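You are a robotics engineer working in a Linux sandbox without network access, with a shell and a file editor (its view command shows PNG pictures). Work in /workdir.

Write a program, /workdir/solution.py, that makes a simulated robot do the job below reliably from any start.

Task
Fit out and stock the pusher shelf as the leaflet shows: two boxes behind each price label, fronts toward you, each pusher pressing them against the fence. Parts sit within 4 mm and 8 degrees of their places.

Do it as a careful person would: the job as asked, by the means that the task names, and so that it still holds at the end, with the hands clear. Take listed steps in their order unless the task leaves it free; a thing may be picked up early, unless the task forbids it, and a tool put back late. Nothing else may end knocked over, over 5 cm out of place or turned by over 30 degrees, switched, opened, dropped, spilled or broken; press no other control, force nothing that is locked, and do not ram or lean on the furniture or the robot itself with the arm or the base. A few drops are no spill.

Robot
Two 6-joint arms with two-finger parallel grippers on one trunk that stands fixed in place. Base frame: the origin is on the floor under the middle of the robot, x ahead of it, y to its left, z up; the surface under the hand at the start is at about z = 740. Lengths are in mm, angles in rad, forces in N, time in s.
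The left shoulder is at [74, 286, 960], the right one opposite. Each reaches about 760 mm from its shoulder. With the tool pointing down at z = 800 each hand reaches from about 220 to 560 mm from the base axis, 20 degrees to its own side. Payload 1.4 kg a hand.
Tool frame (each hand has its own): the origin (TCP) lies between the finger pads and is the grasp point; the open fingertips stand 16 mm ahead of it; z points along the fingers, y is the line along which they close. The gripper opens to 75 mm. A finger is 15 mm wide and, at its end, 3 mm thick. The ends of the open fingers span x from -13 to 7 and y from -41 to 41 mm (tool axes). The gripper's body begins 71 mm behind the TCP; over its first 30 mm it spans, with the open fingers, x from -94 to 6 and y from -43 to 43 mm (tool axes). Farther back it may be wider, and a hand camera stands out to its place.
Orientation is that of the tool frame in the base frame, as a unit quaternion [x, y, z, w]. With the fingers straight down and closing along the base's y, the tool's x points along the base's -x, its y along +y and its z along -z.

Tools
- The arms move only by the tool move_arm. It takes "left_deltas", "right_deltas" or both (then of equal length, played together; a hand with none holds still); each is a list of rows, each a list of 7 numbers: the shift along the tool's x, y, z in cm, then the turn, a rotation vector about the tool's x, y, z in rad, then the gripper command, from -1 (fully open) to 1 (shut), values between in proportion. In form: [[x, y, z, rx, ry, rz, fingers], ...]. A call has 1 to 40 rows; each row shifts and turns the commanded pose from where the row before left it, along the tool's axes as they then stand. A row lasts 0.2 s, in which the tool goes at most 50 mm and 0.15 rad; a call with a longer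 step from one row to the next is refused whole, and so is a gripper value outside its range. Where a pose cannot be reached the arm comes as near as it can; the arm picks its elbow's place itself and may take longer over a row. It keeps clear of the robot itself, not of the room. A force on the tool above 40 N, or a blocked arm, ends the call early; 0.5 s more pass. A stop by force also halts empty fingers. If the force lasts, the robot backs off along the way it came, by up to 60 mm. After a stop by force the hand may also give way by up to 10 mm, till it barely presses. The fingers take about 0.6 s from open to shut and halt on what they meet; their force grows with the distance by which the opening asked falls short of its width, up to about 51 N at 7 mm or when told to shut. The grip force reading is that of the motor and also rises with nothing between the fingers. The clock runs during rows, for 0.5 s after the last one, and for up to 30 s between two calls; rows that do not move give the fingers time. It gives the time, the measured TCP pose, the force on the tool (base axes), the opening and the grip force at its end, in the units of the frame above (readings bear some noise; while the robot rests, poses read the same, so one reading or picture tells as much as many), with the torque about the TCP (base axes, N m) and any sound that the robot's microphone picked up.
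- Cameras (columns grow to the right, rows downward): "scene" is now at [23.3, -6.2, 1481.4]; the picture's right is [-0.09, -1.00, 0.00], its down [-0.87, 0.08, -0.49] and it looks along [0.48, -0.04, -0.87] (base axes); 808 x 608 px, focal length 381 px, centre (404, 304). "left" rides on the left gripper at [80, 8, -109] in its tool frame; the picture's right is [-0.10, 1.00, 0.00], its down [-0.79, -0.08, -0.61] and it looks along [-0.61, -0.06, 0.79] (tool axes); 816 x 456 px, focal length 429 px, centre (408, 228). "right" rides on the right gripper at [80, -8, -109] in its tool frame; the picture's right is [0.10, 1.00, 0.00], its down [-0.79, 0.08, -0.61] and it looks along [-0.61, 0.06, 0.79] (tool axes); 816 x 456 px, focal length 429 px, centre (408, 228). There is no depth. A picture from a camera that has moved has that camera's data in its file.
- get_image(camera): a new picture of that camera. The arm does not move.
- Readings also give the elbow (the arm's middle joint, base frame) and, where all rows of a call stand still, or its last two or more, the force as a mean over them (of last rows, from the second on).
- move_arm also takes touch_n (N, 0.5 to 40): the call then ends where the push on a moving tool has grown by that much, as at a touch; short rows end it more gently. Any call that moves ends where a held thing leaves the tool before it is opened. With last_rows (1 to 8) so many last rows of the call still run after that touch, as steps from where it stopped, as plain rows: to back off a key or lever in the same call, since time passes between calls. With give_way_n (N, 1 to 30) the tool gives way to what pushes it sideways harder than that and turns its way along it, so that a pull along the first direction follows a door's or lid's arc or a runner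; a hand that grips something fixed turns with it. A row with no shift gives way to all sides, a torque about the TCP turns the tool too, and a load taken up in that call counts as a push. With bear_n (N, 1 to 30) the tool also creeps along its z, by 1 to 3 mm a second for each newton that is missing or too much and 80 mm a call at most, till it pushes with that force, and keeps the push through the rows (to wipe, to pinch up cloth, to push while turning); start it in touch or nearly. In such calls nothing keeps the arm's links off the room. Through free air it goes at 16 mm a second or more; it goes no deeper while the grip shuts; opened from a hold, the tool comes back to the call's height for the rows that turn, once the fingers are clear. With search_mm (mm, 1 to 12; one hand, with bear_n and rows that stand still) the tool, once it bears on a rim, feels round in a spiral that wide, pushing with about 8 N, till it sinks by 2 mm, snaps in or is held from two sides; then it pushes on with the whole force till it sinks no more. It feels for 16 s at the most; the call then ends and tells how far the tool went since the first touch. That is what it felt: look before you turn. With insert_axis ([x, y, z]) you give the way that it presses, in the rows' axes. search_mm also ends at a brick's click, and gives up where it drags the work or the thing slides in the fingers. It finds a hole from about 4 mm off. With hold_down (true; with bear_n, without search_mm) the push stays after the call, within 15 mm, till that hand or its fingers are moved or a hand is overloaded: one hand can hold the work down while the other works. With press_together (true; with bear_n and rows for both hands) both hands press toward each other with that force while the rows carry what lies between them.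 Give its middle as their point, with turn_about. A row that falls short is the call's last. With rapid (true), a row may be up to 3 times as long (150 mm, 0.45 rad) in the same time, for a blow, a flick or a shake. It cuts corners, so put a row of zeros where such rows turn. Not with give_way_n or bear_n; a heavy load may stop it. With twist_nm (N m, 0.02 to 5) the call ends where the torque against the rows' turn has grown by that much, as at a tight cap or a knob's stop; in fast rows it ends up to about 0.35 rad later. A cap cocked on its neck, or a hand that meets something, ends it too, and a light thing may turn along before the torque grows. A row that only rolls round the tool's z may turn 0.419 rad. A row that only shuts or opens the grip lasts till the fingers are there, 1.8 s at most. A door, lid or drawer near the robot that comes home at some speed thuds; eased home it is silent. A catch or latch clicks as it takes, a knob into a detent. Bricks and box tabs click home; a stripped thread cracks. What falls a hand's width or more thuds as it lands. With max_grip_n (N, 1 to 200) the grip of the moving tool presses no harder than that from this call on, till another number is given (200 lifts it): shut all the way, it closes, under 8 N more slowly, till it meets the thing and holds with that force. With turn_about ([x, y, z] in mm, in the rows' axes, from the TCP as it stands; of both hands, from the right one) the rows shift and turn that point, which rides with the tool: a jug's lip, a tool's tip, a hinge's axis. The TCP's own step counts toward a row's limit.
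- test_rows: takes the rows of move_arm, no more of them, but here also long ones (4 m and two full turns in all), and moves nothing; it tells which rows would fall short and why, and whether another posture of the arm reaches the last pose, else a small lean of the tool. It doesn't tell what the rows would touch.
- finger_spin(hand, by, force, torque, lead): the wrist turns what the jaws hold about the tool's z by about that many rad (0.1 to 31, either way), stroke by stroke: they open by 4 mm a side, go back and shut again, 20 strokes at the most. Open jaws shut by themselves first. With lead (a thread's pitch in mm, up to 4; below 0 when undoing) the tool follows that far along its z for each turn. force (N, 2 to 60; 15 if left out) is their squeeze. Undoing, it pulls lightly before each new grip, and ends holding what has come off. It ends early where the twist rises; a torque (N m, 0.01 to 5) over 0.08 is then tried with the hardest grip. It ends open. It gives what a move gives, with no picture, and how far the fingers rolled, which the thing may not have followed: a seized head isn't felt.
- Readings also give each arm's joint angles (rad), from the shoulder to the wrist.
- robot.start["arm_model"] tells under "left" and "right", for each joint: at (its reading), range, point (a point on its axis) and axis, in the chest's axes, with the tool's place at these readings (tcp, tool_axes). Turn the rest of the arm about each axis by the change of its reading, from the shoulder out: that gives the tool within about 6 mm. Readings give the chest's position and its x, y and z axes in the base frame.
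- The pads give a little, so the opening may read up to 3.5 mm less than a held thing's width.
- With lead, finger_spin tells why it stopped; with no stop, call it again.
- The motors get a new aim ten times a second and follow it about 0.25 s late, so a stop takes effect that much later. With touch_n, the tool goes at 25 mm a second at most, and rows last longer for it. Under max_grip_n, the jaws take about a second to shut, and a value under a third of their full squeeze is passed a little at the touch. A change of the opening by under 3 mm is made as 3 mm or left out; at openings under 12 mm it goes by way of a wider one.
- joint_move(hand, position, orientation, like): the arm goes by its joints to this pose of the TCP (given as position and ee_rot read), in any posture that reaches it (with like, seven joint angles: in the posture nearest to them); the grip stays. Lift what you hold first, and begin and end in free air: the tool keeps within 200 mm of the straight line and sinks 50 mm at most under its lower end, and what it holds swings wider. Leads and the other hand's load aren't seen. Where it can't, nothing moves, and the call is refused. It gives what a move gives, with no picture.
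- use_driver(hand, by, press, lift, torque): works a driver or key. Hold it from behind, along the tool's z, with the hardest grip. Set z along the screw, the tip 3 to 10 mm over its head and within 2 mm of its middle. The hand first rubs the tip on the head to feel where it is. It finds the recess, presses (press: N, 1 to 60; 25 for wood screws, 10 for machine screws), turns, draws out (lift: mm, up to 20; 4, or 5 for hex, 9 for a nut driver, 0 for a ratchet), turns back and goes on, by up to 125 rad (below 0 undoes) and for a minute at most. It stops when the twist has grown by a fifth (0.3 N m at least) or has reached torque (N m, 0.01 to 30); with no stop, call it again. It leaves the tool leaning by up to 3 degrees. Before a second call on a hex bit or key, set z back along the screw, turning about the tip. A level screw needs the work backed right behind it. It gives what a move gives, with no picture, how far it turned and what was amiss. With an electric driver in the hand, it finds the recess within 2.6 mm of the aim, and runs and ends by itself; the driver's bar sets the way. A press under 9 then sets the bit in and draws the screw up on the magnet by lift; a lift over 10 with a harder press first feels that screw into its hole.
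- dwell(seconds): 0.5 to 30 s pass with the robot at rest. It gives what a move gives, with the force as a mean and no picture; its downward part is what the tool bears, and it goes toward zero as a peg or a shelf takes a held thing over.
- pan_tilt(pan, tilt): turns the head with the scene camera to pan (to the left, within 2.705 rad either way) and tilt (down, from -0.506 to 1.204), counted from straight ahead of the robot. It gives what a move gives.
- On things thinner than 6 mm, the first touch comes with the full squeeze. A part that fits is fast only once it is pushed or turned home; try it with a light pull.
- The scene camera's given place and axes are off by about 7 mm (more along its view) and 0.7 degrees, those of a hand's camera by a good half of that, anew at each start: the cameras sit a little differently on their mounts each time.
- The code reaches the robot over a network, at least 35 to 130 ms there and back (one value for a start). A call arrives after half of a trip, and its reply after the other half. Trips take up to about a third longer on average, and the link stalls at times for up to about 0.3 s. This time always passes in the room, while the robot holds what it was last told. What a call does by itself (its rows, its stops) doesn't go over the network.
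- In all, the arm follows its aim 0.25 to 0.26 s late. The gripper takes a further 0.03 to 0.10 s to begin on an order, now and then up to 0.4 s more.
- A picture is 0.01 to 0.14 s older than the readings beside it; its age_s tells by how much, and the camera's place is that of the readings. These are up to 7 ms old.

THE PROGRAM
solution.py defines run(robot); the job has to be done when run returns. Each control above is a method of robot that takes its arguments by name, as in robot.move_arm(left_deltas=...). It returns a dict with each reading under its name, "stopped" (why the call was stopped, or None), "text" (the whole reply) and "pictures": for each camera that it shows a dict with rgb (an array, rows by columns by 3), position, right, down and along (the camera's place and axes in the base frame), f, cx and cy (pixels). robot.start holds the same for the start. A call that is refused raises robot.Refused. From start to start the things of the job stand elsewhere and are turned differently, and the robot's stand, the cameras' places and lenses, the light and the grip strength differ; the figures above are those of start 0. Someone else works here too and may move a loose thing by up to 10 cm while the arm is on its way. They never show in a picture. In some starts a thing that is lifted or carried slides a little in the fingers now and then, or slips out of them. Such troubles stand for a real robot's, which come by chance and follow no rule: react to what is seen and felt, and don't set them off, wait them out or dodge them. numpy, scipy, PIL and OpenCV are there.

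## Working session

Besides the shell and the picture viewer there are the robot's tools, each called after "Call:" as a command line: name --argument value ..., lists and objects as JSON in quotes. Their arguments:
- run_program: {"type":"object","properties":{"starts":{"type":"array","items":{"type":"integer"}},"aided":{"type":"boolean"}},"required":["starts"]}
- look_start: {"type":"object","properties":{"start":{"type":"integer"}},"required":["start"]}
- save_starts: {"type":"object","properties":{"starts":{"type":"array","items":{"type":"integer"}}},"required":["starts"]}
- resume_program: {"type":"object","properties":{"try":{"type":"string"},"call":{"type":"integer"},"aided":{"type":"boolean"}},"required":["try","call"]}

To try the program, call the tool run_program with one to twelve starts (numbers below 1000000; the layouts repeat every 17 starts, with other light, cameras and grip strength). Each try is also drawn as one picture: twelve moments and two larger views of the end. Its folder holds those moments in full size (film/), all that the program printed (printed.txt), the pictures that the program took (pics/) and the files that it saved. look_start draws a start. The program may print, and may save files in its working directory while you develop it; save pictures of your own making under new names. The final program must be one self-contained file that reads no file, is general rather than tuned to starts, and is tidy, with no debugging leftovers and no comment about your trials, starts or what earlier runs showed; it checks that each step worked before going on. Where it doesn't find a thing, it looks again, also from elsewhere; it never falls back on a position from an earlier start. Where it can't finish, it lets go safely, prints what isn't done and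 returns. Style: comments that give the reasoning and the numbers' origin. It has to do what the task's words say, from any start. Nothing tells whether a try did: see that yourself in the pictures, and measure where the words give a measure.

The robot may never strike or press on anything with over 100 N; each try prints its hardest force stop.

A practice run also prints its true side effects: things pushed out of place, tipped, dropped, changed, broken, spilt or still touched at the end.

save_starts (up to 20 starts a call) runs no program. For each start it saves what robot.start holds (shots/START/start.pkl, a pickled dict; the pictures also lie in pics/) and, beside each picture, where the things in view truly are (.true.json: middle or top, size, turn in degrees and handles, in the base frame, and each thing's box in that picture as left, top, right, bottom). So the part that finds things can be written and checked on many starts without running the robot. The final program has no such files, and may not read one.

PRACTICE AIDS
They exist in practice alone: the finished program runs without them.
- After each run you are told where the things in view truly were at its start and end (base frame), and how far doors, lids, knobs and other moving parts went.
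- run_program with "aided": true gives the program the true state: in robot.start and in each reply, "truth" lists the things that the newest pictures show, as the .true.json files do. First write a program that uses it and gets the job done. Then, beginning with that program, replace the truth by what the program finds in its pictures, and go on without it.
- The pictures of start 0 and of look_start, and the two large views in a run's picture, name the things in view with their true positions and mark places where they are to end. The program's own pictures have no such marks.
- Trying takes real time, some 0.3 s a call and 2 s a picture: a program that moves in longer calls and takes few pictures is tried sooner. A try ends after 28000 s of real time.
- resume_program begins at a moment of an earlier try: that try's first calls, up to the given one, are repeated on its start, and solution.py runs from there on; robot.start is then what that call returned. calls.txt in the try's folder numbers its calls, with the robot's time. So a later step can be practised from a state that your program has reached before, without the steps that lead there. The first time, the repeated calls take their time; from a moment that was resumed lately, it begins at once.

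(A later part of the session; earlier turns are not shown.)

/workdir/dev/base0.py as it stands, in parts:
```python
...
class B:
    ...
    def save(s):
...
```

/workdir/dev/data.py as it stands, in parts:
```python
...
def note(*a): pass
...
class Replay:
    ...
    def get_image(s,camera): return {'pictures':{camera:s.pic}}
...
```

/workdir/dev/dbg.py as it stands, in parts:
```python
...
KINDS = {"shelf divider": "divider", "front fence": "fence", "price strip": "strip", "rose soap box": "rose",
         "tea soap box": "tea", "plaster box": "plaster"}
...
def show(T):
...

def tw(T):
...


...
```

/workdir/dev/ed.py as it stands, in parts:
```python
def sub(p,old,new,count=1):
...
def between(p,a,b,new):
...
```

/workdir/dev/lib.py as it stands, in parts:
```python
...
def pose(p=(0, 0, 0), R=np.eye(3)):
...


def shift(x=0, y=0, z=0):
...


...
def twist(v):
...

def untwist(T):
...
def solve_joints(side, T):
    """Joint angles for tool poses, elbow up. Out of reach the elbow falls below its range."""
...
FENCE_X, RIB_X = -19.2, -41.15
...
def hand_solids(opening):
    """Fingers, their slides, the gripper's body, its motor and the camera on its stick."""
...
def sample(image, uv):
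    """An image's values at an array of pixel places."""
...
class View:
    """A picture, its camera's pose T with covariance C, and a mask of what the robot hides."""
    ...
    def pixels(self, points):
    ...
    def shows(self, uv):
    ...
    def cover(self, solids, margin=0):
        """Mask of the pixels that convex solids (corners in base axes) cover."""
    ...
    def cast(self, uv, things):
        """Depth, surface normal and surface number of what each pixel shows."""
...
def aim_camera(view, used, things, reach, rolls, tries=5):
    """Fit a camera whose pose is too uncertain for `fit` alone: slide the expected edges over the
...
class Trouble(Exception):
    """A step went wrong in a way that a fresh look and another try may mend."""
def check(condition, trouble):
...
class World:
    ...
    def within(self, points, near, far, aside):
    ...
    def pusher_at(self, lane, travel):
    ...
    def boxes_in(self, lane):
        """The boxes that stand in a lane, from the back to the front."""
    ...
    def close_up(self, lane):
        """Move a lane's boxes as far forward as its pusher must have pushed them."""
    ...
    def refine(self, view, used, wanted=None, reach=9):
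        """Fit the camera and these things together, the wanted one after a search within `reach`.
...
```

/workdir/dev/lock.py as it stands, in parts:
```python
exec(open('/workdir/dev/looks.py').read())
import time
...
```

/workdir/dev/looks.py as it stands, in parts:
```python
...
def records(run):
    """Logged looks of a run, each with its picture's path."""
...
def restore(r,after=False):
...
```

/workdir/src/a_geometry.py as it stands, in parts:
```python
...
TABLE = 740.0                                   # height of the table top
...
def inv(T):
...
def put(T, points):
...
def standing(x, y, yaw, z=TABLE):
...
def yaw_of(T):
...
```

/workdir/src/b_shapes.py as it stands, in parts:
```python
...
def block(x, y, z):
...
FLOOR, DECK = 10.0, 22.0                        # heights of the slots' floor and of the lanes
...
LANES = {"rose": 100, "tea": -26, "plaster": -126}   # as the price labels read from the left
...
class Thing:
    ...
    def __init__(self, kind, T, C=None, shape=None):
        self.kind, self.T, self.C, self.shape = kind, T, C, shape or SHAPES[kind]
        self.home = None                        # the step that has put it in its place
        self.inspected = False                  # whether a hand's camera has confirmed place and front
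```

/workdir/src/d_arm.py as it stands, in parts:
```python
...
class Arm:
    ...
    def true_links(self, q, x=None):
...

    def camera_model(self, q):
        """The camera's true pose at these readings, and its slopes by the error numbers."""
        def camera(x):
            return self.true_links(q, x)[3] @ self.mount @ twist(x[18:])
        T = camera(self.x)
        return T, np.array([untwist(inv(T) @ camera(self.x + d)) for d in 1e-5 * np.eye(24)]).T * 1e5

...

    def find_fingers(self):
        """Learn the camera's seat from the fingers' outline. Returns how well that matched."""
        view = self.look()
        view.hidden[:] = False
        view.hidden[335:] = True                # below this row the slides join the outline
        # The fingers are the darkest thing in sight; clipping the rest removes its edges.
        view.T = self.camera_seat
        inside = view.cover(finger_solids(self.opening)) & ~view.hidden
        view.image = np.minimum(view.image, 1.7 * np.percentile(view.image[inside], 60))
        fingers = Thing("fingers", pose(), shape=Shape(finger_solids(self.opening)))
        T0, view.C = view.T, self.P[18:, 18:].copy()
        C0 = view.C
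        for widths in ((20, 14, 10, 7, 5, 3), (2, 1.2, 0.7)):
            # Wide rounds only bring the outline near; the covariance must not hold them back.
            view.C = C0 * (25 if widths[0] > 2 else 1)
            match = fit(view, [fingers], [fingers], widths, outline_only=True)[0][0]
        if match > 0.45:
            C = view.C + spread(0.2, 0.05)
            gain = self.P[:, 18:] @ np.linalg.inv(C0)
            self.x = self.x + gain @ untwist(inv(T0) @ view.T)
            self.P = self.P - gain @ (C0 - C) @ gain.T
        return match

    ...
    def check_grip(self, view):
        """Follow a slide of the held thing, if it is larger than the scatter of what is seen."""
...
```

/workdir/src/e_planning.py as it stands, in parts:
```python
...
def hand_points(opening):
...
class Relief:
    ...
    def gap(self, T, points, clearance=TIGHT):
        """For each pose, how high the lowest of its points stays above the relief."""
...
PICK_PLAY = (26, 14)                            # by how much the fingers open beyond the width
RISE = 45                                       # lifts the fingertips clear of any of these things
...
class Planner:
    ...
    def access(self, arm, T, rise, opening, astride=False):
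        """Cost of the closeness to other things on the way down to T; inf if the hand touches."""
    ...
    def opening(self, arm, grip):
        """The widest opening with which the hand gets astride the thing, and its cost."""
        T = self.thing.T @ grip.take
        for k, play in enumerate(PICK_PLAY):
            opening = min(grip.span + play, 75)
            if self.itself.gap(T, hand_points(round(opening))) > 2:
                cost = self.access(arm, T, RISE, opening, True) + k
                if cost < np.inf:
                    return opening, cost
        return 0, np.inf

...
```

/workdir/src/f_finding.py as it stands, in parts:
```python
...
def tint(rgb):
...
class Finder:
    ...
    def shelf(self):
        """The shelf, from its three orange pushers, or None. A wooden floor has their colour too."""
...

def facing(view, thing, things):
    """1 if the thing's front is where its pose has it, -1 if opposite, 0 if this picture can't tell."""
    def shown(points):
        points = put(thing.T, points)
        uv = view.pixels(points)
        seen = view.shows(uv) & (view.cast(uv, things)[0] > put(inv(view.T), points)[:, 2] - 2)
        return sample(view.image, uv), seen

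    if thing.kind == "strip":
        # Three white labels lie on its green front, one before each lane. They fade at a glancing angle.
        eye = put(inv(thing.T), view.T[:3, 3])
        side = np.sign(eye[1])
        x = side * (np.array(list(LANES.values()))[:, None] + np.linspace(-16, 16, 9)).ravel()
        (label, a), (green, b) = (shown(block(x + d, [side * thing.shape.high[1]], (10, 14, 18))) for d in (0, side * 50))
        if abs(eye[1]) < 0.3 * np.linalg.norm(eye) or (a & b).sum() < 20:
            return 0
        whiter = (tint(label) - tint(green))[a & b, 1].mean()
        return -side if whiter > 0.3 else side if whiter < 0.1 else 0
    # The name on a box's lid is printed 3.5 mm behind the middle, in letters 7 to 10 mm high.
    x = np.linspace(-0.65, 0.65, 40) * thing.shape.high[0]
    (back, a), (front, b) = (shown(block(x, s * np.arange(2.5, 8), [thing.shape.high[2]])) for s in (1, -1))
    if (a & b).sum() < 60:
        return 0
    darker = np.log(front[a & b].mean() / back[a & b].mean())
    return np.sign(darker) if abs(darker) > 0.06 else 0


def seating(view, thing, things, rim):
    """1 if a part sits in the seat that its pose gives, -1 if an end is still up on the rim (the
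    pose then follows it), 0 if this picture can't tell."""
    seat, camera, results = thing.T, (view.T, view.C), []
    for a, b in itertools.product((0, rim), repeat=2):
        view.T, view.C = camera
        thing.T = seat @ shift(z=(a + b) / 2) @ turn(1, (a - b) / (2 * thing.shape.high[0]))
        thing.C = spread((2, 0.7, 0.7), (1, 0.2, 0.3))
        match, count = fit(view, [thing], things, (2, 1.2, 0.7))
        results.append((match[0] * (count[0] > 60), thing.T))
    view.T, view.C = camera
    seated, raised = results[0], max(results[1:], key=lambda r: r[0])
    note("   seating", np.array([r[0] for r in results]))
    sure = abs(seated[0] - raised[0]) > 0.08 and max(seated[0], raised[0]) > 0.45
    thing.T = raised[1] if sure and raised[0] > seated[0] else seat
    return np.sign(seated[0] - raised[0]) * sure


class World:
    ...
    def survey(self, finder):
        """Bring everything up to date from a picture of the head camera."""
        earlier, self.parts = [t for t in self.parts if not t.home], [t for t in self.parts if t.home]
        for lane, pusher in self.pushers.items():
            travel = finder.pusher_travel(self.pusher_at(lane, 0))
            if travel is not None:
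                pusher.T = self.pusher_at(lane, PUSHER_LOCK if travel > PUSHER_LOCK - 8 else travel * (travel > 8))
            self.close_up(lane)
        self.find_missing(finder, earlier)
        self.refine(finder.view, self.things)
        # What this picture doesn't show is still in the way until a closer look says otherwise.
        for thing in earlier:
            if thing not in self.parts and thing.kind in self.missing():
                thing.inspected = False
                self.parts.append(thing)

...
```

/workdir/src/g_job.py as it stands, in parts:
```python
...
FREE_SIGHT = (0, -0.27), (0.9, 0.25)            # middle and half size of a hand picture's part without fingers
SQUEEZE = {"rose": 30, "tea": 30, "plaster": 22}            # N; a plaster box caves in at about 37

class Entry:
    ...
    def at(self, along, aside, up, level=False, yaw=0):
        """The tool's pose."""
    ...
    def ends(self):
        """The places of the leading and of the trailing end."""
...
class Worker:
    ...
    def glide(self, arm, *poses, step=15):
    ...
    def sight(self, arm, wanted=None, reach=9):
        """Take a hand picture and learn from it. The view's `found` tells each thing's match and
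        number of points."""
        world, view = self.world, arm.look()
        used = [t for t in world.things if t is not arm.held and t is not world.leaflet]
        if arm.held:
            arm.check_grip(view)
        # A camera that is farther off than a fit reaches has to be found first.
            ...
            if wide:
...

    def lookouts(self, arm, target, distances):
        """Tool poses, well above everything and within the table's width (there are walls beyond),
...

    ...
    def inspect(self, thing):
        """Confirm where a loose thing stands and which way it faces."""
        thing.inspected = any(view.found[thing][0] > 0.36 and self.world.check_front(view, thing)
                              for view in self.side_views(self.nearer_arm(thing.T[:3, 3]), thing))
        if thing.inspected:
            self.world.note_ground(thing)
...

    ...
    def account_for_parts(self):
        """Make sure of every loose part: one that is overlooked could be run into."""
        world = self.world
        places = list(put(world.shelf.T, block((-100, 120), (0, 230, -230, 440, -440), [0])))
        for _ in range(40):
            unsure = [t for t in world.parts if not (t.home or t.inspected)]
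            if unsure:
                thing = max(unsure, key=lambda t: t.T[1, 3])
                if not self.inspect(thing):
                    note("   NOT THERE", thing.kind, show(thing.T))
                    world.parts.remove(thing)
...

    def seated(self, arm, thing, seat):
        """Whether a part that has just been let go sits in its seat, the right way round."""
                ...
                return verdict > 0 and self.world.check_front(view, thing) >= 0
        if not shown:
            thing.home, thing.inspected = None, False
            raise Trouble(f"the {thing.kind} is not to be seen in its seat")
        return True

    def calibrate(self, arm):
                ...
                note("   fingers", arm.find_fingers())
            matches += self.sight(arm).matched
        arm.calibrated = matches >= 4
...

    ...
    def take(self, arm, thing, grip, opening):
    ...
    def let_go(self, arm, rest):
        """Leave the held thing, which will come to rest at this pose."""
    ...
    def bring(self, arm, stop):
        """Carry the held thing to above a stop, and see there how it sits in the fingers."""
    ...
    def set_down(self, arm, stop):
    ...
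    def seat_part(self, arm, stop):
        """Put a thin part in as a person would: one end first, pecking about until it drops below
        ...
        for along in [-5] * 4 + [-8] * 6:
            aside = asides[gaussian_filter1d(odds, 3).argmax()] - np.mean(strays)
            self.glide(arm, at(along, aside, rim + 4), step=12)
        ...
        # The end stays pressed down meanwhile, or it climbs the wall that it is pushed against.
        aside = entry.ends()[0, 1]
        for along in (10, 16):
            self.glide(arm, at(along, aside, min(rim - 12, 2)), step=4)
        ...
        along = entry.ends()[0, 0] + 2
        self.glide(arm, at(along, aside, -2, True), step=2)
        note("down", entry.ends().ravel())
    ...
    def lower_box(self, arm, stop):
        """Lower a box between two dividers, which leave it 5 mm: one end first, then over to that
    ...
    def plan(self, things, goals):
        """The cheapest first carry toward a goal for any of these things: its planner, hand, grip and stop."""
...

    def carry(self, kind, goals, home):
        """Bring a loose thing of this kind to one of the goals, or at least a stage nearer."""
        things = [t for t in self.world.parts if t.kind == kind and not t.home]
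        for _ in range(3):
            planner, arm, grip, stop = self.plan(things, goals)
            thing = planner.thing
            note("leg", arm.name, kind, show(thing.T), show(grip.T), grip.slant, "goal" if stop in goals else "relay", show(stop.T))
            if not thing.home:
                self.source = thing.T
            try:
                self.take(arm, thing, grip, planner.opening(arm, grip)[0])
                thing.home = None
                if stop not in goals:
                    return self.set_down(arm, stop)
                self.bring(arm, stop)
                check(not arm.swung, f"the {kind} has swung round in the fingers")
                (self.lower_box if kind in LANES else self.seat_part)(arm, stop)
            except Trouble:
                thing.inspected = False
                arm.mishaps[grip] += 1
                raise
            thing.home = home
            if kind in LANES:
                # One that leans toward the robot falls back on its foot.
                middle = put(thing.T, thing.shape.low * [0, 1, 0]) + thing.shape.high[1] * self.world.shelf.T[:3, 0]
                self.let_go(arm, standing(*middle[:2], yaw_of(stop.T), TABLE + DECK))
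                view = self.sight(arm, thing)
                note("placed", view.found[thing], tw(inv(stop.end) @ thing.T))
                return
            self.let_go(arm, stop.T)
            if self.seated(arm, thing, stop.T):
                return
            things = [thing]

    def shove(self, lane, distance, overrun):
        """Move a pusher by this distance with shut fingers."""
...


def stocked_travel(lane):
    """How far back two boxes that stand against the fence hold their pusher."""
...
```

```bash
cd /workdir && cat dev/ed.py && python3 - <<'E'
exec(open('dev/ed.py').read())
# 1. which way a soap box faces
between('src/f_finding.py','def facing(view, thing, things):','def seating(', '''def facing(view, thing, things):
    """1 if the thing's front is where its pose has it, -1 if opposite, 0 if this picture can't tell."""
    def shown(x, y, z):
        points = put(thing.T, block(x, y, z))
        uv = view.pixels(points)
        seen = view.shows(uv) & (view.cast(uv, things)[0] > put(inv(view.T), points)[:, 2] - 2)
        return sample(view.image, uv), seen

    (long, half, top), eye = thing.shape.high, put(inv(thing.T), view.T[:3, 3])
    side = np.sign(eye[1])
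    if thing.kind == "plaster":
        # Both faces bear the same print, but the name on the lid stands 3.5 mm behind the middle.
        x = np.linspace(-0.65, 0.65, 40) * long
        (back, a), (front, b) = (shown(x, s * np.arange(2.5, 8), [top]) for s in (1, -1))
        if (a & b).sum() < 60:
            return 0
        darker = np.log(front[a & b].mean() / back[a & b].mean())
        return np.sign(darker) if abs(darker) > 0.06 else 0
    if abs(eye[1]) < 0.3 * np.linalg.norm(eye):                 # print fades at a glancing angle
        return 0
    if thing.kind == "strip":
        # Three white labels lie on its green front, one before each lane.
        x = side * (np.array(list(LANES.values()))[:, None] + np.linspace(-16, 16, 9)).ravel()
        (label, a), (green, b) = (shown(x + d, [side * half], (10, 14, 18)) for d in (0, side * 50))
        if (a & b).sum() < 20:
            return 0
        whiter = (tint(label) - tint(green))[a & b, 1].mean()
        return -side if whiter > 0.3 else side if whiter < 0.1 else 0
    # A soap box has bold print in front and small print behind. In blots of 2.5 to 7 mm the
    # brightness varies by 7 to 18 % on the one and by up to 3 % on the other.
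    x = np.arange(7 - long, long - 7)
    colours, seen = shown(x, [side * half], np.arange(7, top - 7))
    seen = binary_erosion(seen.reshape(len(x), -1), iterations=7, border_value=1)
    if seen.sum() < 1200:
        return 0
    light = np.log(colours.mean(1) + 3).reshape(seen.shape) * seen
    fine, coarse = (gaussian_filter(light, mm)[seen] / gaussian_filter(1.0 * seen, mm)[seen] for mm in (2.5, 7))
    bold = np.std(fine - coarse)
    return -side if bold > 0.055 else side if bold < 0.04 else 0


''')
# 2. the fingers' way as they shut
sub('src/e_planning.py','''        """The widest opening with which the hand gets astride the thing, and its cost."""
        T = self.thing.T @ grip.take
        for k, play in enumerate(PICK_PLAY):
            opening = min(grip.span + play, 75)
            if self.itself.gap(T, hand_points(round(opening))) > 2:
                cost = self.access(arm, T, RISE, opening, True) + k
''','''        """The widest opening with which the hand gets astride the thing and nothing else, and its cost."""
        T = self.thing.T @ grip.take
        for k, play in enumerate(PICK_PLAY):
            opening = min(grip.span + play, 75)
            shutting = [hand_points(round(width)) for width in np.arange(grip.span + 3, opening, 5)]
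            if self.itself.gap(T, hand_points(round(opening))) > 2 and all(self.others.gap(T, p) > 0 for p in shutting):
                cost = self.access(arm, T, RISE, opening, True) + k
''')
# 3. a part that is not in its seat is not done
sub('src/b_shapes.py','''        self.inspected = False                  # whether a hand's camera has confirmed place and front
''','''        self.inspected = False                  # whether a hand's camera has confirmed place and front

    @property
    def on_shelf(self):
        return self.T[2, 3] > TABLE + FLOOR / 2
''')
sub('src/f_finding.py','''        earlier, self.parts = [t for t in self.parts if not t.home], [t for t in self.parts if t.home]
''','''        earlier, self.parts = [t for t in self.parts if not t.on_shelf], [t for t in self.parts if t.on_shelf]
''')
sub('src/g_job.py','''        if not shown:
            thing.home, thing.inspected = None, False
            raise Trouble(f"the {thing.kind} is not to be seen in its seat")
        return True
''','''        return shown
''')
between('src/g_job.py','    def carry(self, kind, goals, home):','    def shove(self, lane','''    def carry(self, kind, goals, home):
        """Bring a loose thing of this kind to one of the goals, or at least a stage nearer.
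        One that lies askew on the shelf goes first."""
        loose = [t for t in self.world.parts if t.kind == kind and not t.home]
        planner, arm, grip, stop = self.plan([t for t in loose if t.on_shelf] or loose, goals)
        thing = planner.thing
        note("leg", arm.name, kind, show(thing.T), show(grip.T), grip.slant, "goal" if stop in goals else "relay", show(stop.T))
        if not thing.on_shelf:
            self.source = thing.T
        try:
            self.take(arm, thing, grip, planner.opening(arm, grip)[0])
            if stop not in goals:
                return self.set_down(arm, stop)
            self.bring(arm, stop)
            check(not arm.swung, f"the {kind} has swung round in the fingers")
            if kind in LANES:
                self.lower_box(arm, stop)
                thing.home = home
                # One that leans toward the robot falls back on its foot.
                middle = put(thing.T, thing.shape.low * [0, 1, 0]) + thing.shape.high[1] * self.world.shelf.T[:3, 0]
                self.let_go(arm, standing(*middle[:2], yaw_of(stop.T), TABLE + DECK))
                view = self.sight(arm, thing)
                note("placed", view.found[thing], tw(inv(stop.end) @ thing.T))
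            else:
                self.seat_part(arm, stop)
                thing.home = home
                self.let_go(arm, stop.T)
                check(self.seated(arm, thing, stop.T), f"the {kind} does not sit right")
        except Trouble:
            thing.home, thing.inspected = None, False
            arm.mishaps[grip] += 1
            raise

''')
# 4. a slide that has stalled
between('src/g_job.py','''        aside = entry.ends()[0, 1]
        for along in (10, 16):''','''        self.glide(arm, at(along, aside, -2, True), step=2)''','''        # If it stops short of where the seat should end, it may only have stuck.
        along, aside, _ = entry.ends()[0]
        for _ in range(2):
            aim = max(along, 0) + 10
            self.glide(arm, at(aim, aside, min(rim - 12, 2)), step=4)
            note("slid", entry.ends().ravel())
            along = entry.ends()[0, 0]
            if 0.25 < along < aim - 5:
                break
        check(along < aim - 5, f"the {kind} did not meet the end of its seat")
        along += 2
''')
E
head -30 src/a_geometry.py; grep -n "def seat_part" -A48 src/g_job.py | sed -n 20,50p
```

```text
def sub(p,old,new,count=1):
    p='/workdir/src/'+p; s=open(p).read(); assert s.count(old)>=1,(p,old[:60]); open(p,'w').write(s.replace(old,new,count))
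def between(p,a,b,new):
    p='/workdir/src/'+p; s=open(p).read(); i=s.index(a); j=s.index(b,i) if b else len(s); open(p,'w').write(s[:i]+new+s[j:])
"""Fit out and stock the pusher shelf.

The leaflet's steps: four dividers, the fence, the price strip, the pushers back until they lock,
a first row of boxes, a second row, and the pushers let forward against the boxes.

The parts fit with about 1 mm of play while the arms' readings are off by up to 10 mm and
6 degrees, so everything rests on matching the edges of known shapes in the pictures. The shelf
is the reference: each arm learns its own errors from looks at it.
Lengths are in mm. A pose is a 4x4 matrix; a twist is a shift followed by a rotation vector.
"""
import collections
import contextlib
import copy
import functools
import itertools

import cv2
import numpy as np
from scipy.ndimage import gaussian_filter1d, maximum_filter
from scipy.spatial import ConvexHull
from scipy.spatial.transform import Rotation

DEG = np.pi / 180
TABLE = 740.0                                   # height of the table top
SIDE = {"left": 1, "right": -1}


# ------------------------------------------------------------------ poses

def pose(p=(0, 0, 0), R=np.eye(3)):
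292-        check(entry.entered()[0], f"the {kind} did not find its way in")
293-        # The end stays pressed down meanwhile, or it climbs the wall that it is pushed against.
294-        aside = entry.ends()[0, 1]
295-        for along in (10, 16):
296-            self.glide(arm, at(along, aside, min(rim - 12, 2)), step=4)
297-            note("slid", entry.ends().ravel())
298-            if entry.ends()[0, 0] < along - 5:
299-                break
300-        else:
301-            raise Trouble(f"the {kind} did not meet the end of its seat")
302-        along = entry.ends()[0, 0] + 2
303-        self.glide(arm, at(along, aside, -2, True), step=2)
304-        note("down", entry.ends().ravel())
305-        # If the other end has caught on the rim, work it in: along, to and fro sideways, and down.
306-        for _ in range(2):
307-            if entry.ends()[:, 2].max() > 3.5:
308-                self.glide(arm, *(at(along, aside, -3, True, yaw) for yaw in (1.5, -1.5, 0)), step=2)
309-                note("pushed", entry.ends().ravel())
310-        # With one end in a slot it can't fall over, and a look tells more about the other end than
311-        # the readings do. The strip would fall off its rib, so it has to be in with both.
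312-        _, asides, ups = entry.ends().T
313-        inside = entry.entered()[0] and ups[1] < rim if entry.inward > 0 else entry.entered().all() and abs(asides.mean()) < 4.5
314-        check(inside, f"the {kind} did not go down")
315-
316-    def watch(self, arm):
317-        """Look at the held thing. To make up for a wide swing, the hand would have to lean onto its neighbours."""
318-        self.sight(arm)
319-        check(not arm.swung, f"the {arm.held.kind} has swung round in the fingers")
320-
321-    def lower_box(self, arm, stop):Traceback (most recent call last):
  File "<stdin>", line 3, in <module>
  File "<string>", line 4, in between
FileNotFoundError: [Errno 2] No such file or directory: '/workdir/src/src/f_finding.py'
```

```bash
cd /workdir && python3 - <<'E'
exec(open('dev/ed.py').read())
sub('a_geometry.py','import gaussian_filter1d, maximum_filter','import binary_erosion, gaussian_filter, maximum_filter')
sub('g_job.py','gaussian_filter1d(odds, 3)','gaussian_filter(odds, 3)')
between('f_finding.py','def facing(view, thing, things):','def seating(', '''def facing(view, thing, things):
    """1 if the thing's front is where its pose has it, -1 if opposite, 0 if this picture can't tell."""
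    def shown(x, y, z):
        points = put(thing.T, block(x, y, z))
        uv = view.pixels(points)
        seen = view.shows(uv) & (view.cast(uv, things)[0] > put(inv(view.T), points)[:, 2] - 2)
        return sample(view.image, uv), seen

    (long, half, top), eye = thing.shape.high, put(inv(thing.T), view.T[:3, 3])
    side = np.sign(eye[1])
    if thing.kind == "plaster":
        # Both faces bear the same print, but the name on the lid stands 3.5 mm behind the middle.
        x = np.linspace(-0.65, 0.65, 40) * long
        (back, a), (front, b) = (shown(x, s * np.arange(2.5, 8), [top]) for s in (1, -1))
        if (a & b).sum() < 60:
            return 0
        darker = np.log(front[a & b].mean() / back[a & b].mean())
        return np.sign(darker) if abs(darker) > 0.06 else 0
    if abs(eye[1]) < 0.3 * np.linalg.norm(eye):                 # print fades at a glancing angle
        return 0
    if thing.kind == "strip":
        # Three white labels lie on its green front, one before each lane.
        x = side * (np.array(list(LANES.values()))[:, None] + np.linspace(-16, 16, 9)).ravel()
        (label, a), (green, b) = (shown(x + d, [side * half], (10, 14, 18)) for d in (0, side * 50))
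        if (a & b).sum() < 20:
            return 0
        whiter = (tint(label) - tint(green))[a & b, 1].mean()
        return -side if whiter > 0.3 else side if whiter < 0.1 else 0
    # A soap box has bold print in front and small print behind. In blots of 2.5 to 7 mm the
    # brightness varies by 7 to 18 % on the one and by up to 3 % on the other.
    x = np.arange(7 - long, long - 7)
    colours, seen = shown(x, [side * half], np.arange(7, top - 7))
    seen = binary_erosion(seen.reshape(len(x), -1), iterations=7, border_value=1)
    if seen.sum() < 1200:
        return 0
    light = np.log(colours.mean(1) + 3).reshape(seen.shape) * seen
    fine, coarse = (gaussian_filter(light, mm)[seen] / gaussian_filter(1.0 * seen, mm)[seen] for mm in (2.5, 7))
    bold = np.std(fine - coarse)
    return -side if bold > 0.055 else side if bold < 0.04 else 0


''')
sub('e_planning.py','''        """The widest opening with which the hand gets astride the thing, and its cost."""
        T = self.thing.T @ grip.take
        for k, play in enumerate(PICK_PLAY):
            opening = min(grip.span + play, 75)
            if self.itself.gap(T, hand_points(round(opening))) > 2:
                cost = self.access(arm, T, RISE, opening, True) + k
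''','''        """The widest opening with which the hand gets astride the thing and nothing else, and its cost."""
        T = self.thing.T @ grip.take
        for k, play in enumerate(PICK_PLAY):
            opening = min(grip.span + play, 75)
            shutting = [hand_points(round(width)) for width in np.arange(grip.span + 3, opening, 5)]
            if self.itself.gap(T, hand_points(round(opening))) > 2 and all(self.others.gap(T, p) > 0 for p in shutting):
                cost = self.access(arm, T, RISE, opening, True) + k
''')
sub('b_shapes.py','''        self.inspected = False                  # whether a hand's camera has confirmed place and front
''','''        self.inspected = False                  # whether a hand's camera has confirmed place and front

    @property
    def on_shelf(self):
        return self.T[2, 3] > TABLE + FLOOR / 2
''')
sub('f_finding.py','''        earlier, self.parts = [t for t in self.parts if not t.home], [t for t in self.parts if t.home]
''','''        earlier, self.parts = [t for t in self.parts if not t.on_shelf], [t for t in self.parts if t.on_shelf]
''')
sub('g_job.py','''        if not shown:
            thing.home, thing.inspected = None, False
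            raise Trouble(f"the {thing.kind} is not to be seen in its seat")
        return True
''','''        return shown
''')
between('g_job.py','    def carry(self, kind, goals, home):','    def shove(self, lane','''    def carry(self, kind, goals, home):
        """Bring a loose thing of this kind to one of the goals, or at least a stage nearer.
        One that lies askew on the shelf goes first."""
        loose = [t for t in self.world.parts if t.kind == kind and not t.home]
        planner, arm, grip, stop = self.plan([t for t in loose if t.on_shelf] or loose, goals)
        thing = planner.thing
        note("leg", arm.name, kind, show(thing.T), show(grip.T), grip.slant, "goal" if stop in goals else "relay", show(stop.T))
        if not thing.on_shelf:
            self.source = thing.T
        try:
            self.take(arm, thing, grip, planner.opening(arm, grip)[0])
            if stop not in goals:
                return self.set_down(arm, stop)
            self.bring(arm, stop)
            check(not arm.swung, f"the {kind} has swung round in the fingers")
            if kind in LANES:
                self.lower_box(arm, stop)
                thing.home = home
                # One that leans toward the robot falls back on its foot.
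                middle = put(thing.T, thing.shape.low * [0, 1, 0]) + thing.shape.high[1] * self.world.shelf.T[:3, 0]
                self.let_go(arm, standing(*middle[:2], yaw_of(stop.T), TABLE + DECK))
                view = self.sight(arm, thing)
                note("placed", view.found[thing], tw(inv(stop.end) @ thing.T))
            else:
                self.seat_part(arm, stop)
                thing.home = home
                self.let_go(arm, stop.T)
                check(self.seated(arm, thing, stop.T), f"the {kind} does not sit right")
        except Trouble:
            thing.home, thing.inspected = None, False
            arm.mishaps[grip] += 1
            raise

''')
between('g_job.py','''        aside = entry.ends()[0, 1]
        for along in (10, 16):''','''        self.glide(arm, at(along, aside, -2, True), step=2)''','''        # If it stops short of where the seat should end, it may only have stuck.
        along, aside, _ = entry.ends()[0]
        for _ in range(2):
            aim = max(along, 0) + 10
            self.glide(arm, at(aim, aside, min(rim - 12, 2)), step=4)
            note("slid", entry.ends().ravel())
            along = entry.ends()[0, 0]
            if 0.25 < along < aim - 5:
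                break
        check(along < aim - 5, f"the {kind} did not meet the end of its seat")
        along += 2
''')
E
cat > /tmp/an.py <<'E'
import pickle,numpy as np
np.set_printoptions(precision=1,suppress=True,linewidth=200)
O=pickle.load(open('/tmp/l1.pkl','rb'))+pickle.load(open('/tmp/l2.pkl','rb'))
m=np.array([o[2][0][0] for o in O]); print(len(O),np.percentile(m,[0,1,5,10,25,50,90]).round(2))
B=[o for o in O if o[3]]; print(len(B),'time',np.mean([o[4:] for o in B],0))
for o in B:
    a,b=o[2],o[3]; d=(b[1]-a[1])[:3,3]
    if np.linalg.norm(d)>1.8 or abs(b[0][0]-a[0][0])>0.04: print(o[0][-7:],o[1],f"{a[0][0]:.2f}/{a[0][1]:.0f} -> {b[0][0]:.2f}/{b[0][1]:.0f}",d,a[2],b[2])
E
python3 /tmp/an.py
```

```text
947 [0.  0.  0.4 0.5 0.6 0.6 0.7]
304 time [0.6 2.1]
start62 68 0.53/362 -> 0.59/363 [-0.8 -0.1  0.9] [-0.2 -3.   0. ] [0.3 0.1 0. ]
start62 145 0.42/779 -> 0.42/779 [ 1.3 -0.1 -1.8] [ 9.8 -0.3 -0.2] [11.2 -0.5  1.6]
start62 159 0.54/1829 -> 0.57/1848 [-2.2 -0.5 -1.2] [nan nan nan] [nan nan nan]
start62 199 0.45/1381 -> 0.59/1421 [3.7 1.1 1.3] [-0.5 -4.2 -0. ] [-1.6 -0.5 -0. ]
start62 237 0.40/1647 -> 0.61/1644 [ 5.3 -1.9  0.5] [nan nan nan] [nan nan nan]
start62 330 0.45/1699 -> 0.61/1692 [ 4.8 -0.2  0.9] [0.4 5.  0. ] [0.4 0.2 0. ]
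start62 333 0.46/1487 -> 0.61/1516 [5.1 0.5 0.6] [0.4 5.1 0. ] [0.4 0.3 0. ]
start62 349 0.54/1274 -> 0.62/1261 [ 4.4 -1.  -0. ] [ 1.3  2.9 -0.1] [ 0.3 -1.1  0. ]
start62 408 0.43/1580 -> 0.59/1597 [4.5 0.3 0.5] [-0.7  4.  -0.5] [-0.7 -0.3 -0.8]
start62 558 0.52/305 -> 0.66/337 [-1.7  0.9 -2.9] [-2.5 -3.5 -1.8] [-1.6 -1.7  1.1]
start62 609 0.50/55 -> 0.39/37 [-0.4 -1.2  0.8] [-7.9 -4.6  2.8] [-9.2 -4.4  2. ]
start62 678 0.74/177 -> 0.66/191 [-0.8 -0.5 -0. ] [-4.6 -0.6  1.3] [-5.1  0.1  1.3]
start62 694 0.50/566 -> 0.70/595 [-1.1  1.7 -1.8] [-4.3 -1.3 -0.9] [-3.  -0.6  0.8]
start62 770 0.32/203 -> 0.53/216 [-0.9  2.6 -1.5] [-6.4 -5.  -1.4] [-3.6 -4.   0. ]
start62 775 0.40/308 -> 0.54/322 [-0.8 -0.3 -1.5] [-4.9 -3.4 -0.2] [-5.1 -2.5  1.4]
start62 780 0.37/298 -> 0.53/312 [-1.3  0.3 -1. ] [-3.8 -5.  -0.4] [-3.6 -3.5  0.6]
start62 786 0.47/374 -> 0.53/372 [-1.1  0.8 -0.3] [-3.9 -2.6  1.6] [-3.1 -1.5  1.9]
start62 894 0.42/369 -> 0.61/311 [-4.8  1.1 -3.1] [-4.1 -6.4 -0.9] [-3.1 -1.8  2.1]
start62 931 0.50/697 -> 0.59/699 [ 4.5 -2.   0.4] [nan nan nan] [nan nan nan]
start62 939 0.53/749 -> 0.59/743 [-1.   0.2  0.1] [nan nan nan] [nan nan nan]
start62 949 0.39/1109 -> 0.61/1045 [ 3.1 -4.3  0.7] [nan nan nan] [nan nan nan]
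start62 953 0.44/1094 -> 0.59/1023 [ 3.4 -1.5 -1.3] [nan nan nan] [nan nan nan]
start62 956 0.47/919 -> 0.50/912 [ 0.9 -0.5  2.1] [nan nan nan] [nan nan nan]
start61 796 0.52/228 -> 0.62/212 [-1.5 -2.9  0.3] [-6.4  0.   1.3] [-9.3  1.3  1.1]
start61 807 0.41/322 -> 0.53/306 [-0.7 -1.6  0.2] [-4.8 -0.4  1.5] [-6.6  0.1  1.3]
start65 601 0.67/904 -> 0.63/900 [-0.5  0.5  0.4] [ 0.7  0.2 -0. ] [1.9 0.6 0. ]
start75 64 0.53/1189 -> 0.55/1187 [ 0.6 -0.4  1.7] [-0.  -2.3  0. ] [ 0.2 -0.6  0. ]
start75 133 0.49/1556 -> 0.61/1600 [ 3.   0.5 -0.5] [ 0.  -4.1  0. ] [-0.5 -0.6  0. ]
start75 526 0.59/266 -> 0.61/267 [-1.4 -1.4  0.5] [ 3.6 -0.2  0. ] [2.5 1.  0. ]
start75 753 0.46/849 -> 0.53/922 [ 0.1 -2.  -0. ] [-1.5  1.4 10.7] [-3.4  0.3 10.7]
start75 786 0.52/310 -> 0.51/322 [-0.2 -1.8  0.1] [ 3.3 -3.4  0.1] [ 1.4 -3.  -0.1]
start75 791 0.46/327 -> 0.51/326 [ 1.3 -1.  -0.1] [ 2.6 -1.9 -0.2] [ 1.5 -3.2 -0.1]
start75 803 0.51/543 -> 0.58/541 [-1.   1.3 -1.2] [ 4.6 -1.1  0.8] [ 6.  -0.2  2. ]
start75 820 0.52/134 -> 0.66/138 [-0.3  0.8 -2.4] [ 4.2 -1.8  0. ] [ 2.  -1.9  0. ]
start75 913 0.44/380 -> 0.46/389 [-0.7 -0.3 -2.3] [1.6 0.1 2.8] [1.3 0.8 5. ]
start75 923 0.43/365 -> 0.42/386 [-0.5  0.6  1.7] [0.9 0.7 3.8] [1.6 1.  2.1]
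start75 978 0.31/293 -> 0.31/292 [-0.1 -6.1  1.7] [-1.7  0.6  1. ] [-8.3  0.5 -0.6]
start75 1015 0.60/630 -> 0.61/628 [-1.  -1.6  3.7] [0.2 0.8 0. ] [2.  0.2 0. ]
start75 1040 0.32/256 -> 0.33/331 [ 1.5 -3.9 -0.6] [-3.3 -0.1  1.2] [-7.3 -1.3  2. ]
start75 1045 0.44/341 -> 0.43/336 [ 1.2  0.2 -1.9] [-2.2  1.5  1.3] [-1.7  0.5  3.3]
start75 1050 0.40/295 -> 0.40/294 [-0.6  0.7  2. ] [-3.2  0.8  1.6] [-2.6  1.  -0.5]
start75 1080 0.62/620 -> 0.62/620 [-1.  -0.7  4. ] [-0.2  1.1  0. ] [2.  0.4 0. ]
start75 1109 0.47/378 -> 0.46/379 [-0.5  1.3  1.2] [2.2 0.6 1. ] [ 3.5  1.  -0.3]
start75 1116 0.11/464 -> 0.26/465 [6.4 1.1 2.9] [ 0.5  6.2 19.4] [ 1.1 -0.6 16.6]
start75 1166 0.40/252 -> 0.41/258 [-0.1  1.9  0.8] [-7.3 -0.2  1.9] [-5.5  0.   0.9]
start75 1171 0.41/287 -> 0.45/296 [ 1.1 -2.  -1.2] [-5.8  0.5  2.5] [-7.9 -0.7  3.8]
start75 1370 0.52/37 -> 0.42/29 [-7.6 -1.4 -1.7] [2.9 0.6 0.5] [3.3 9.  2.2]
start75 1409 0.52/408 -> 0.49/456 [ 1.3 -1.7  2.4] [-0.9 -0.3  0.8] [-2.5 -1.6 -1.4]
start75 1471 0.49/393 -> 0.46/381 [0.2 3.  3.2] [-0.9 -0.5  1.6] [ 2.3 -1.1 -1.5]
start75 1534 0.49/348 -> 0.50/282 [ 0.9  2.2 -1.4] [-3.9 -0.6  1.9] [-1.6 -1.   3.5]
start75 1539 0.52/341 -> 0.56/311 [1.  0.1 7.4] [-2.1 -0.4  2.3] [-3.2 -3.4 -4.7]
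start75 1544 0.50/281 -> 0.61/343 [1.2 0.2 4.9] [-2.3  0.6  1.9] [-2.3 -1.9 -2.5]
start75 1607 0.30/199 -> 0.27/223 [0.2 2.5 1.4] [-7.2 -0.2  1.9] [-5.  -0.4  0.5]
start67 94 0.48/1078 -> 0.54/1079 [-0.6 -2.1  1. ] [0.1 0.9 0. ] [0.2 2.4 0. ]
start67 407 0.53/1480 -> 0.56/1476 [-1.8  0.1  0.6] [nan nan nan] [nan nan nan]
start67 518 0.54/1097 -> 0.56/1143 [ 1.5 -1.2  0.8] [-0.4 -0.4  0. ] [ 0.6 -1.1 -0. ]
start67 624 0.52/329 -> 0.60/340 [ 0.2 -0.   1.8] [-1.6 -0.4  0. ] [0.2 1.  0. ]
start67 657 0.54/487 -> 0.54/483 [-2.   0.2  0.1] [ 6.4 -0.6  0. ] [5.2 0.4 0. ]
start67 672 0.33/216 -> 0.38/190 [-1.  -0.2 -0.9] [ 7.3 -1.9 -0.1] [ 7.2 -0.8  0.8]
start67 736 0.47/371 -> 0.54/385 [-1.   0.3  0.7] [-0.1 -1.7  0. ] [-0.8 -1.9 -0. ]
start67 755 0.55/707 -> 0.55/761 [-1.8  1.  -0.7] [-0.4 -1.7  0.1] [ 0.4 -0.1  0.8]
start68 113 0.42/626 -> 0.48/601 [ 1.1 -0.3  0.8] [-1.2  1.1  2.4] [-0.1  0.8  1.6]
start68 142 0.48/1439 -> 0.50/1439 [ 0.7 -0.3  2.3] [nan nan nan] [nan nan nan]
start68 553 0.67/909 -> 0.69/864 [ 2.  -0.  -0.5] [ 0.4 -0.3 -0.3] [ 0.3 -1.5  0.2]
start68 645 0.52/143 -> 0.55/145 [-1.6 -1.8 -0.3] [ 2.2 -1.7  0. ] [-0.4 -1.2  0. ]
start68 675 0.51/805 -> 0.50/808 [-1.2  1.2 -1.2] [-0.  -0.8 -0. ] [ 0.1 -0.3  0. ]
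start69 168 0.46/631 -> 0.46/635 [-0.6  1.7  1.1] [-0.5  0.3  0. ] [-0.5  0.3  0. ]
start69 393 0.55/696 -> 0.56/696 [-1.3  0.4  1.7] [-0.4 -0.7  0. ] [ 0.3 -2.   0. ]
start69 704 0.57/170 -> 0.63/176 [1.4 0.8 0. ] [-4.3  2.4  0. ] [-3.1  0.8  0. ]
start69 727 0.54/289 -> 0.59/269 [-0.6 -1.9 -0.8] [-3.   1.  -0.5] [-4.9  1.7  0.6]
start69 732 0.54/336 -> 0.58/326 [-0.2 -0.8 -0.2] [-4.4  1.  -0.1] [-5.4  1.2  0.1]
start69 896 0.55/1099 -> 0.59/1135 [1.4 0.2 0.4] [nan nan nan] [nan nan nan]
start59 389 0.38/403 -> 0.39/403 [ 1.  -0.7 -1.6] [ 43.2 -67.1   0. ] [ 43.2 -67.1   0. ]
start59 612 0.53/715 -> 0.58/709 [-0.2 -1.7 -0.2] [-4.  -0.7  1.9] [-5.8 -0.5  2.1]
```

```bash
cd /workdir && python3 - <<'E'
exec(open('dev/ed.py').read())
between('d_arm.py','    def camera_model(self, q):','    def find_fingers','''    def place(self, view, doubt=0):
        """Give a hand picture the pose and covariance that follow from what is known of the arm."""
        def camera(x):
            return self.true_links(q, x)[3] @ self.mount @ twist(x[18:])

        q = solve_joints(self.side, view.given @ inv(self.mount))
        view.T, view.P = camera(self.x), self.P + doubt * self.DRIFT
        view.slopes = np.array([untwist(inv(view.T) @ camera(self.x + d)) for d in 1e-5 * np.eye(24)]).T * 1e5
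        view.C = view.slopes @ view.P @ view.slopes.T + self.SCATTER
        view.expected = view.T, view.C

    def look(self):
        view = View(self.robot.get_image(camera=self.name)["pictures"][self.name])
        self.place(view)
        tool = view.T @ inv(self.camera_seat)
        view.hidden = view.cover([put(tool, s) for s in hand_solids(self.opening)[:8]], 4)
        return view

    def learn(self, view):
        """Take over what a fit against the shelf has told about the camera's pose."""
        T0, C0 = view.expected
        gain = view.P @ view.slopes.T @ np.linalg.inv(C0)
        self.x = self.x + gain @ untwist(inv(T0) @ view.T)
        self.P = view.P - gain @ (C0 - view.C) @ gain.T

''')
between('g_job.py','        world, view = self.world, arm.look()','    def lookouts(','''        world, picture, best = self.world, arm.look(), None
        before = {t: t.T for t in world.things if t is not arm.held and t is not world.leaflet}
        if arm.held:
            arm.check_grip(picture)
        # A right fit rates about 0.6. One that rates less may have locked on the neighbours of the
        # shelf's many parallel lines, so a wider search follows.
        for wide in (False, True) if arm.calibrated else (True,):
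            view = copy.copy(picture)
            for thing, T in before.items():
                thing.T, thing.C = T, None
            if wide:
                arm.place(view, doubt=25)
                aim_camera(view, [*before], world.things, *((24, [0]) if arm.calibrated else (75, np.arange(-9, 10, 3))))
            view.found = world.refine(view, [*before], wanted, reach)
            match, counts = np.array(list(view.found.values())).T
            view.match = match @ counts / counts.sum() if counts.sum() > 80 else 0
            if not best or view.match > best.match + 0.05:
                best, after = view, {t: t.T for t in before}
            if view.match > 0.55 or counts.sum() < 150:
                break
        for thing, T in after.items():
            thing.T = T
        if best.match > MATCHED:
            arm.learn(best)
        if arm.held:
            arm.held.T = arm.T @ arm.grip
        return best

''')
sub('g_job.py','matches += self.sight(arm).matched','matches += self.sight(arm).match > MATCHED')
sub('g_job.py','view.found[thing][0] > 0.36 and','view.found[thing][0] > MATCHED and')
sub('g_job.py','SQUEEZE = {','MATCHED = 0.36                                  # edges that lie at random match up to about 0.3\nSQUEEZE = {')
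sub('g_job.py','''        """Confirm where a loose thing stands and which way it faces."""
''','''        """Confirm where a loose thing stands and which way it faces."""
        if not thing.on_shelf and self.world.within(thing.T[:3, 3], FENCE_X - 6, 167, 179):     # it has dropped there
            thing.T = shift(z=DECK if thing.kind in LANES else FLOOR) @ thing.T
''')
sub('g_job.py','''        world = self.world
        backs = [''','''        world = self.world
        for box in world.parts:
            # One that has slipped out of the fingers into its place may stay there.
            T = inv(world.shelf.T) @ box.T
            if box.kind == lane and box.on_shelf and not box.home and abs(T[1, 3] - LANES[lane]) < 6 and T[1, 0] < -0.99:
                box.home = home
                return
        backs = [''')
E
dev/build.sh dev/log.py; grep -n "\.matched\|camera_model\|view\.q" -r src dev/log.py dev/dbg.py
cat > dev/relneg.py <<'E'
exec(open('/workdir/dev/looks.py').read())
rows=[]
for run in sys.argv[2:]:
    for r in records(run):
        if r['reach']!=25 or r['wanted'] or r['held'] or not r['truth']: continue
        if sum(b[0] in LANES and bool(b[2]) for b in r['before'])<6: continue
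        for lane in LANES:
            rep,arm,w,_=restore(r,after=True); back,front=w.boxes_in(lane)
            xs=sorted((inv(r['frame']@w.shelf.T)@np.r_[u['centre'],1])[0] for u in r['truth'] if KINDS.get(u['name'])==lane)
            if len(xs)<2: continue
            w.pushers[lane].T=w.pusher_at(lane,stocked_travel(lane)); w.close_up(lane)
            off=xs[1]-(inv(w.shelf.T)@back.T)[0,3]
            v=arm.look(); used=[t for t in w.things if t is not w.leaflet]
            f=w.refine(v,used)
            rows.append((off,*f[back],*f[front],*f[w.pushers[lane]],list(LANES).index(lane)))
np.save(sys.argv[1],np.array(rows))
E
export OMP_NUM_THREADS=1; (python3 dev/relneg.py /tmp/r1.npy runs/023_start{59,61,62,65,67} &  python3 dev/relneg.py /tmp/r2.npy runs/023_start{68,69,71,73} runs/022_start{46,49,56}; wait) 2>&1 | tail; python3 - <<'E'
import numpy as np
np.set_printoptions(precision=2,suppress=True,linewidth=200)
A=np.vstack([np.load('/tmp/r1.npy'),np.load('/tmp/r2.npy')])
for lo,hi in((15,30),(30,50),(50,999)):
    for name,m in(('released',A[:,0]<4),('locked',A[:,0]>8)):
        m=m&(A[:,2]>lo)&(A[:,2]<=hi); print(lo,hi,name,np.sort(A[m,1]))
E
```

```text
Traceback (most recent call last):
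  File "/workdir/dev/relneg.py", line 4, in <module>
    for r in records(run):
             ~~~~~~~^^^^^
  File "<string>", line 5, in records
FileNotFoundError: [Errno 2] No such file or directory: 'runs/022_start46/looks.pkl'Traceback (most recent call last):
  File "<stdin>", line 3, in <module>
    fid = stack.enter_context(open(os.fspath(file), "rb"))
                              ~~~~^^^^^^^^^^^^^^^^^^^^^^^
FileNotFoundError: [Errno 2] No such file or directory: '/tmp/r2.npy'
```

```bash
cd /workdir && export OMP_NUM_THREADS=1; ls -d runs/022*; python3 dev/relneg.py /tmp/r2.npy runs/023_start{68,69,71,73} runs/022_start* 2>&1 | tail -3; python3 - <<'E'
import numpy as np
np.set_printoptions(precision=2,suppress=True,linewidth=200)
A=np.vstack([np.load('/tmp/r1.npy'),np.load('/tmp/r2.npy')])
for lo,hi in((15,30),(30,50),(50,999)):
    for name,m in(('released',A[:,0]<4),('locked',A[:,0]>8)):
        m=m&(A[:,2]>lo)&(A[:,2]<=hi); print(lo,hi,name,np.sort(A[m,1]))
print(A[(A[:,0]>8)&(A[:,1]>0.38)&(A[:,2]>30)])
E
```

```text
runs/022_start42
runs/022_start45
runs/022_start49
runs/022_start50
runs/022_start52
runs/022_start54
runs/022_start56
runs/022_start58
15 30 released [0.51 0.52 0.82]
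15 30 locked []
30 50 released [0.37 0.48 0.54 0.55 0.56 0.6  0.61 0.62 0.64 0.66 0.68 0.69 0.71 0.73 0.74 0.76 0.78 0.78 0.79 0.79 0.8  0.8  0.81 0.81 0.82 0.83 0.85 0.85]
30 50 locked [0.29 0.42 0.43 0.46 0.49 0.51 0.57 0.59 0.59 0.61 0.71]
50 999 released [0.29 0.46 0.47 0.47 0.48 0.48 0.49 0.5  0.51 0.54 0.56 0.56 0.57 0.58 0.6  0.6  0.6  0.61 0.61 0.62 0.62 0.62 0.62 0.62 0.63 0.64 0.64 0.66 0.66 0.67 0.67 0.68 0.68 0.68 0.68 0.69 0.69 0.69 0.7
 0.7  0.7  0.71 0.72 0.72 0.72 0.73 0.73 0.73 0.74 0.74 0.75 0.76 0.76 0.76 0.76 0.76 0.76 0.76 0.76 0.76 0.77 0.77 0.77 0.77 0.78 0.78 0.79 0.79 0.8  0.81 0.81 0.81 0.83 0.84 0.85 0.9 ]
50 999 locked [0.37 0.4  0.4  0.42 0.42 0.44 0.46 0.46 0.46 0.46 0.47 0.48 0.49 0.49 0.49 0.5  0.5  0.5  0.5  0.53 0.53 0.53 0.53 0.54 0.54 0.55 0.56 0.56 0.57 0.58 0.58 0.59 0.59 0.63 0.63 0.64 0.64 0.65]
[[ 16.4    0.64  81.     0.48  86.     0.     0.     1.  ]
 [ 21.4    0.53  62.     0.21  30.     0.     0.     2.  ]
 [ 16.4    0.63  78.     0.54 116.     0.     0.     1.  ]
 [ 21.4    0.5   51.     0.31  80.     0.     0.     2.  ]
 [ 21.4    0.59  55.     0.54  78.     0.     0.     2.  ]
 [ 21.4    0.71  48.     0.68  35.     0.     0.     2.  ]
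 [ 42.4    0.5   84.     0.68  89.     0.     0.     1.  ]
 [ 21.4    0.5   66.     0.37  68.     0.     0.     2.  ]
 [ 21.4    0.4   76.     0.67  24.     0.     0.     2.  ]
 [ 17.4    0.4   96.     0.48  41.     0.     0.     1.  ]
 [ 44.4    0.57  41.     0.65  14.     0.     0.     2.  ]
 [ 44.4    0.61  36.     0.83   8.     0.     0.     2.  ]
 [ 44.4    0.48  53.     0.71  81.     0.     0.     2.  ]
 [ 22.4    0.63  77.     0.62 104.     0.     0.     1.  ]
 [ 17.4    0.59  47.     0.67  56.     0.     0.     2.  ]
 [ 17.4    0.54  64.     0.77  49.     0.     0.     2.  ]
 [ 17.4    0.65  79.     0.65  76.     0.     0.     2.  ]
 [ 17.4    0.59  49.     0.71  63.     0.     0.     2.  ]
 [ 17.4    0.64  57.     0.7   66.     0.     0.     2.  ]
 [ 19.4    0.59  91.     0.52  95.     0.     0.     1.  ]
 [ 18.4    0.49  58.     0.59  37.     0.     0.     2.  ]
 [ 19.4    0.55  94.     0.58 132.     0.     0.     1.  ]
 [ 20.4    0.5   60.     0.35  63.     0.     0.     2.  ]
 [ 20.4    0.44  57.     0.59  67.     0.     0.     2.  ]
 [ 17.4    0.46  85.     0.55 126.     0.     0.     1.  ]
 [ 16.4    0.53  56.     0.76  61.     0.     0.     2.  ]
 [ 16.4    0.57  61.     0.8   48.     0.     0.     2.  ]
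 [ 34.4    0.42  45.     0.46  95.     0.     0.     1.  ]
 [ 22.4    0.49  44.     0.5   53.     0.     0.     2.  ]
 [ 22.4    0.49  69.     0.79  42.     0.     0.     2.  ]
 [ 22.4    0.54  83.     0.53 116.     0.     0.     2.  ]
 [ 22.4    0.56  57.     0.75  68.     0.     0.     2.  ]
 [ 38.4    0.42  83.     0.47  86.     0.     0.     1.  ]
 [ 18.4    0.46  42.     0.74  21.     0.     0.     2.  ]
 [ 38.4    0.49  84.     0.5  110.     0.     0.     1.  ]
 [ 18.4    0.46  58.     0.48  51.     0.     0.     2.  ]
 [ 18.4    0.47  65.     0.68  50.     0.     0.     2.  ]
 [ 18.4    0.58  54.     0.6   66.     0.     0.     2.  ]
 [  9.4    0.42  69.     0.69  43.     0.     0.     1.  ]
 [ 13.4    0.51  50.     0.74  59.     0.     0.     2.  ]
 [ 13.4    0.46  82.     0.59  66.     0.     0.     2.  ]
 [ 17.4    0.58  62.     0.72  27.     0.     0.     1.  ]
 [ 18.4    0.56  64.     0.78  52.     0.     0.     2.  ]
 [ 40.4    0.53  53.     0.75 109.     0.     0.     1.  ]
 [ 15.4    0.53  61.     0.78  63.     0.24   2.     2.  ]
 [ 34.4    0.43  48.     0.78  66.     0.     0.     1.  ]
 [ 24.4    0.46  65.     0.34  25.     0.     0.     2.  ]]
```

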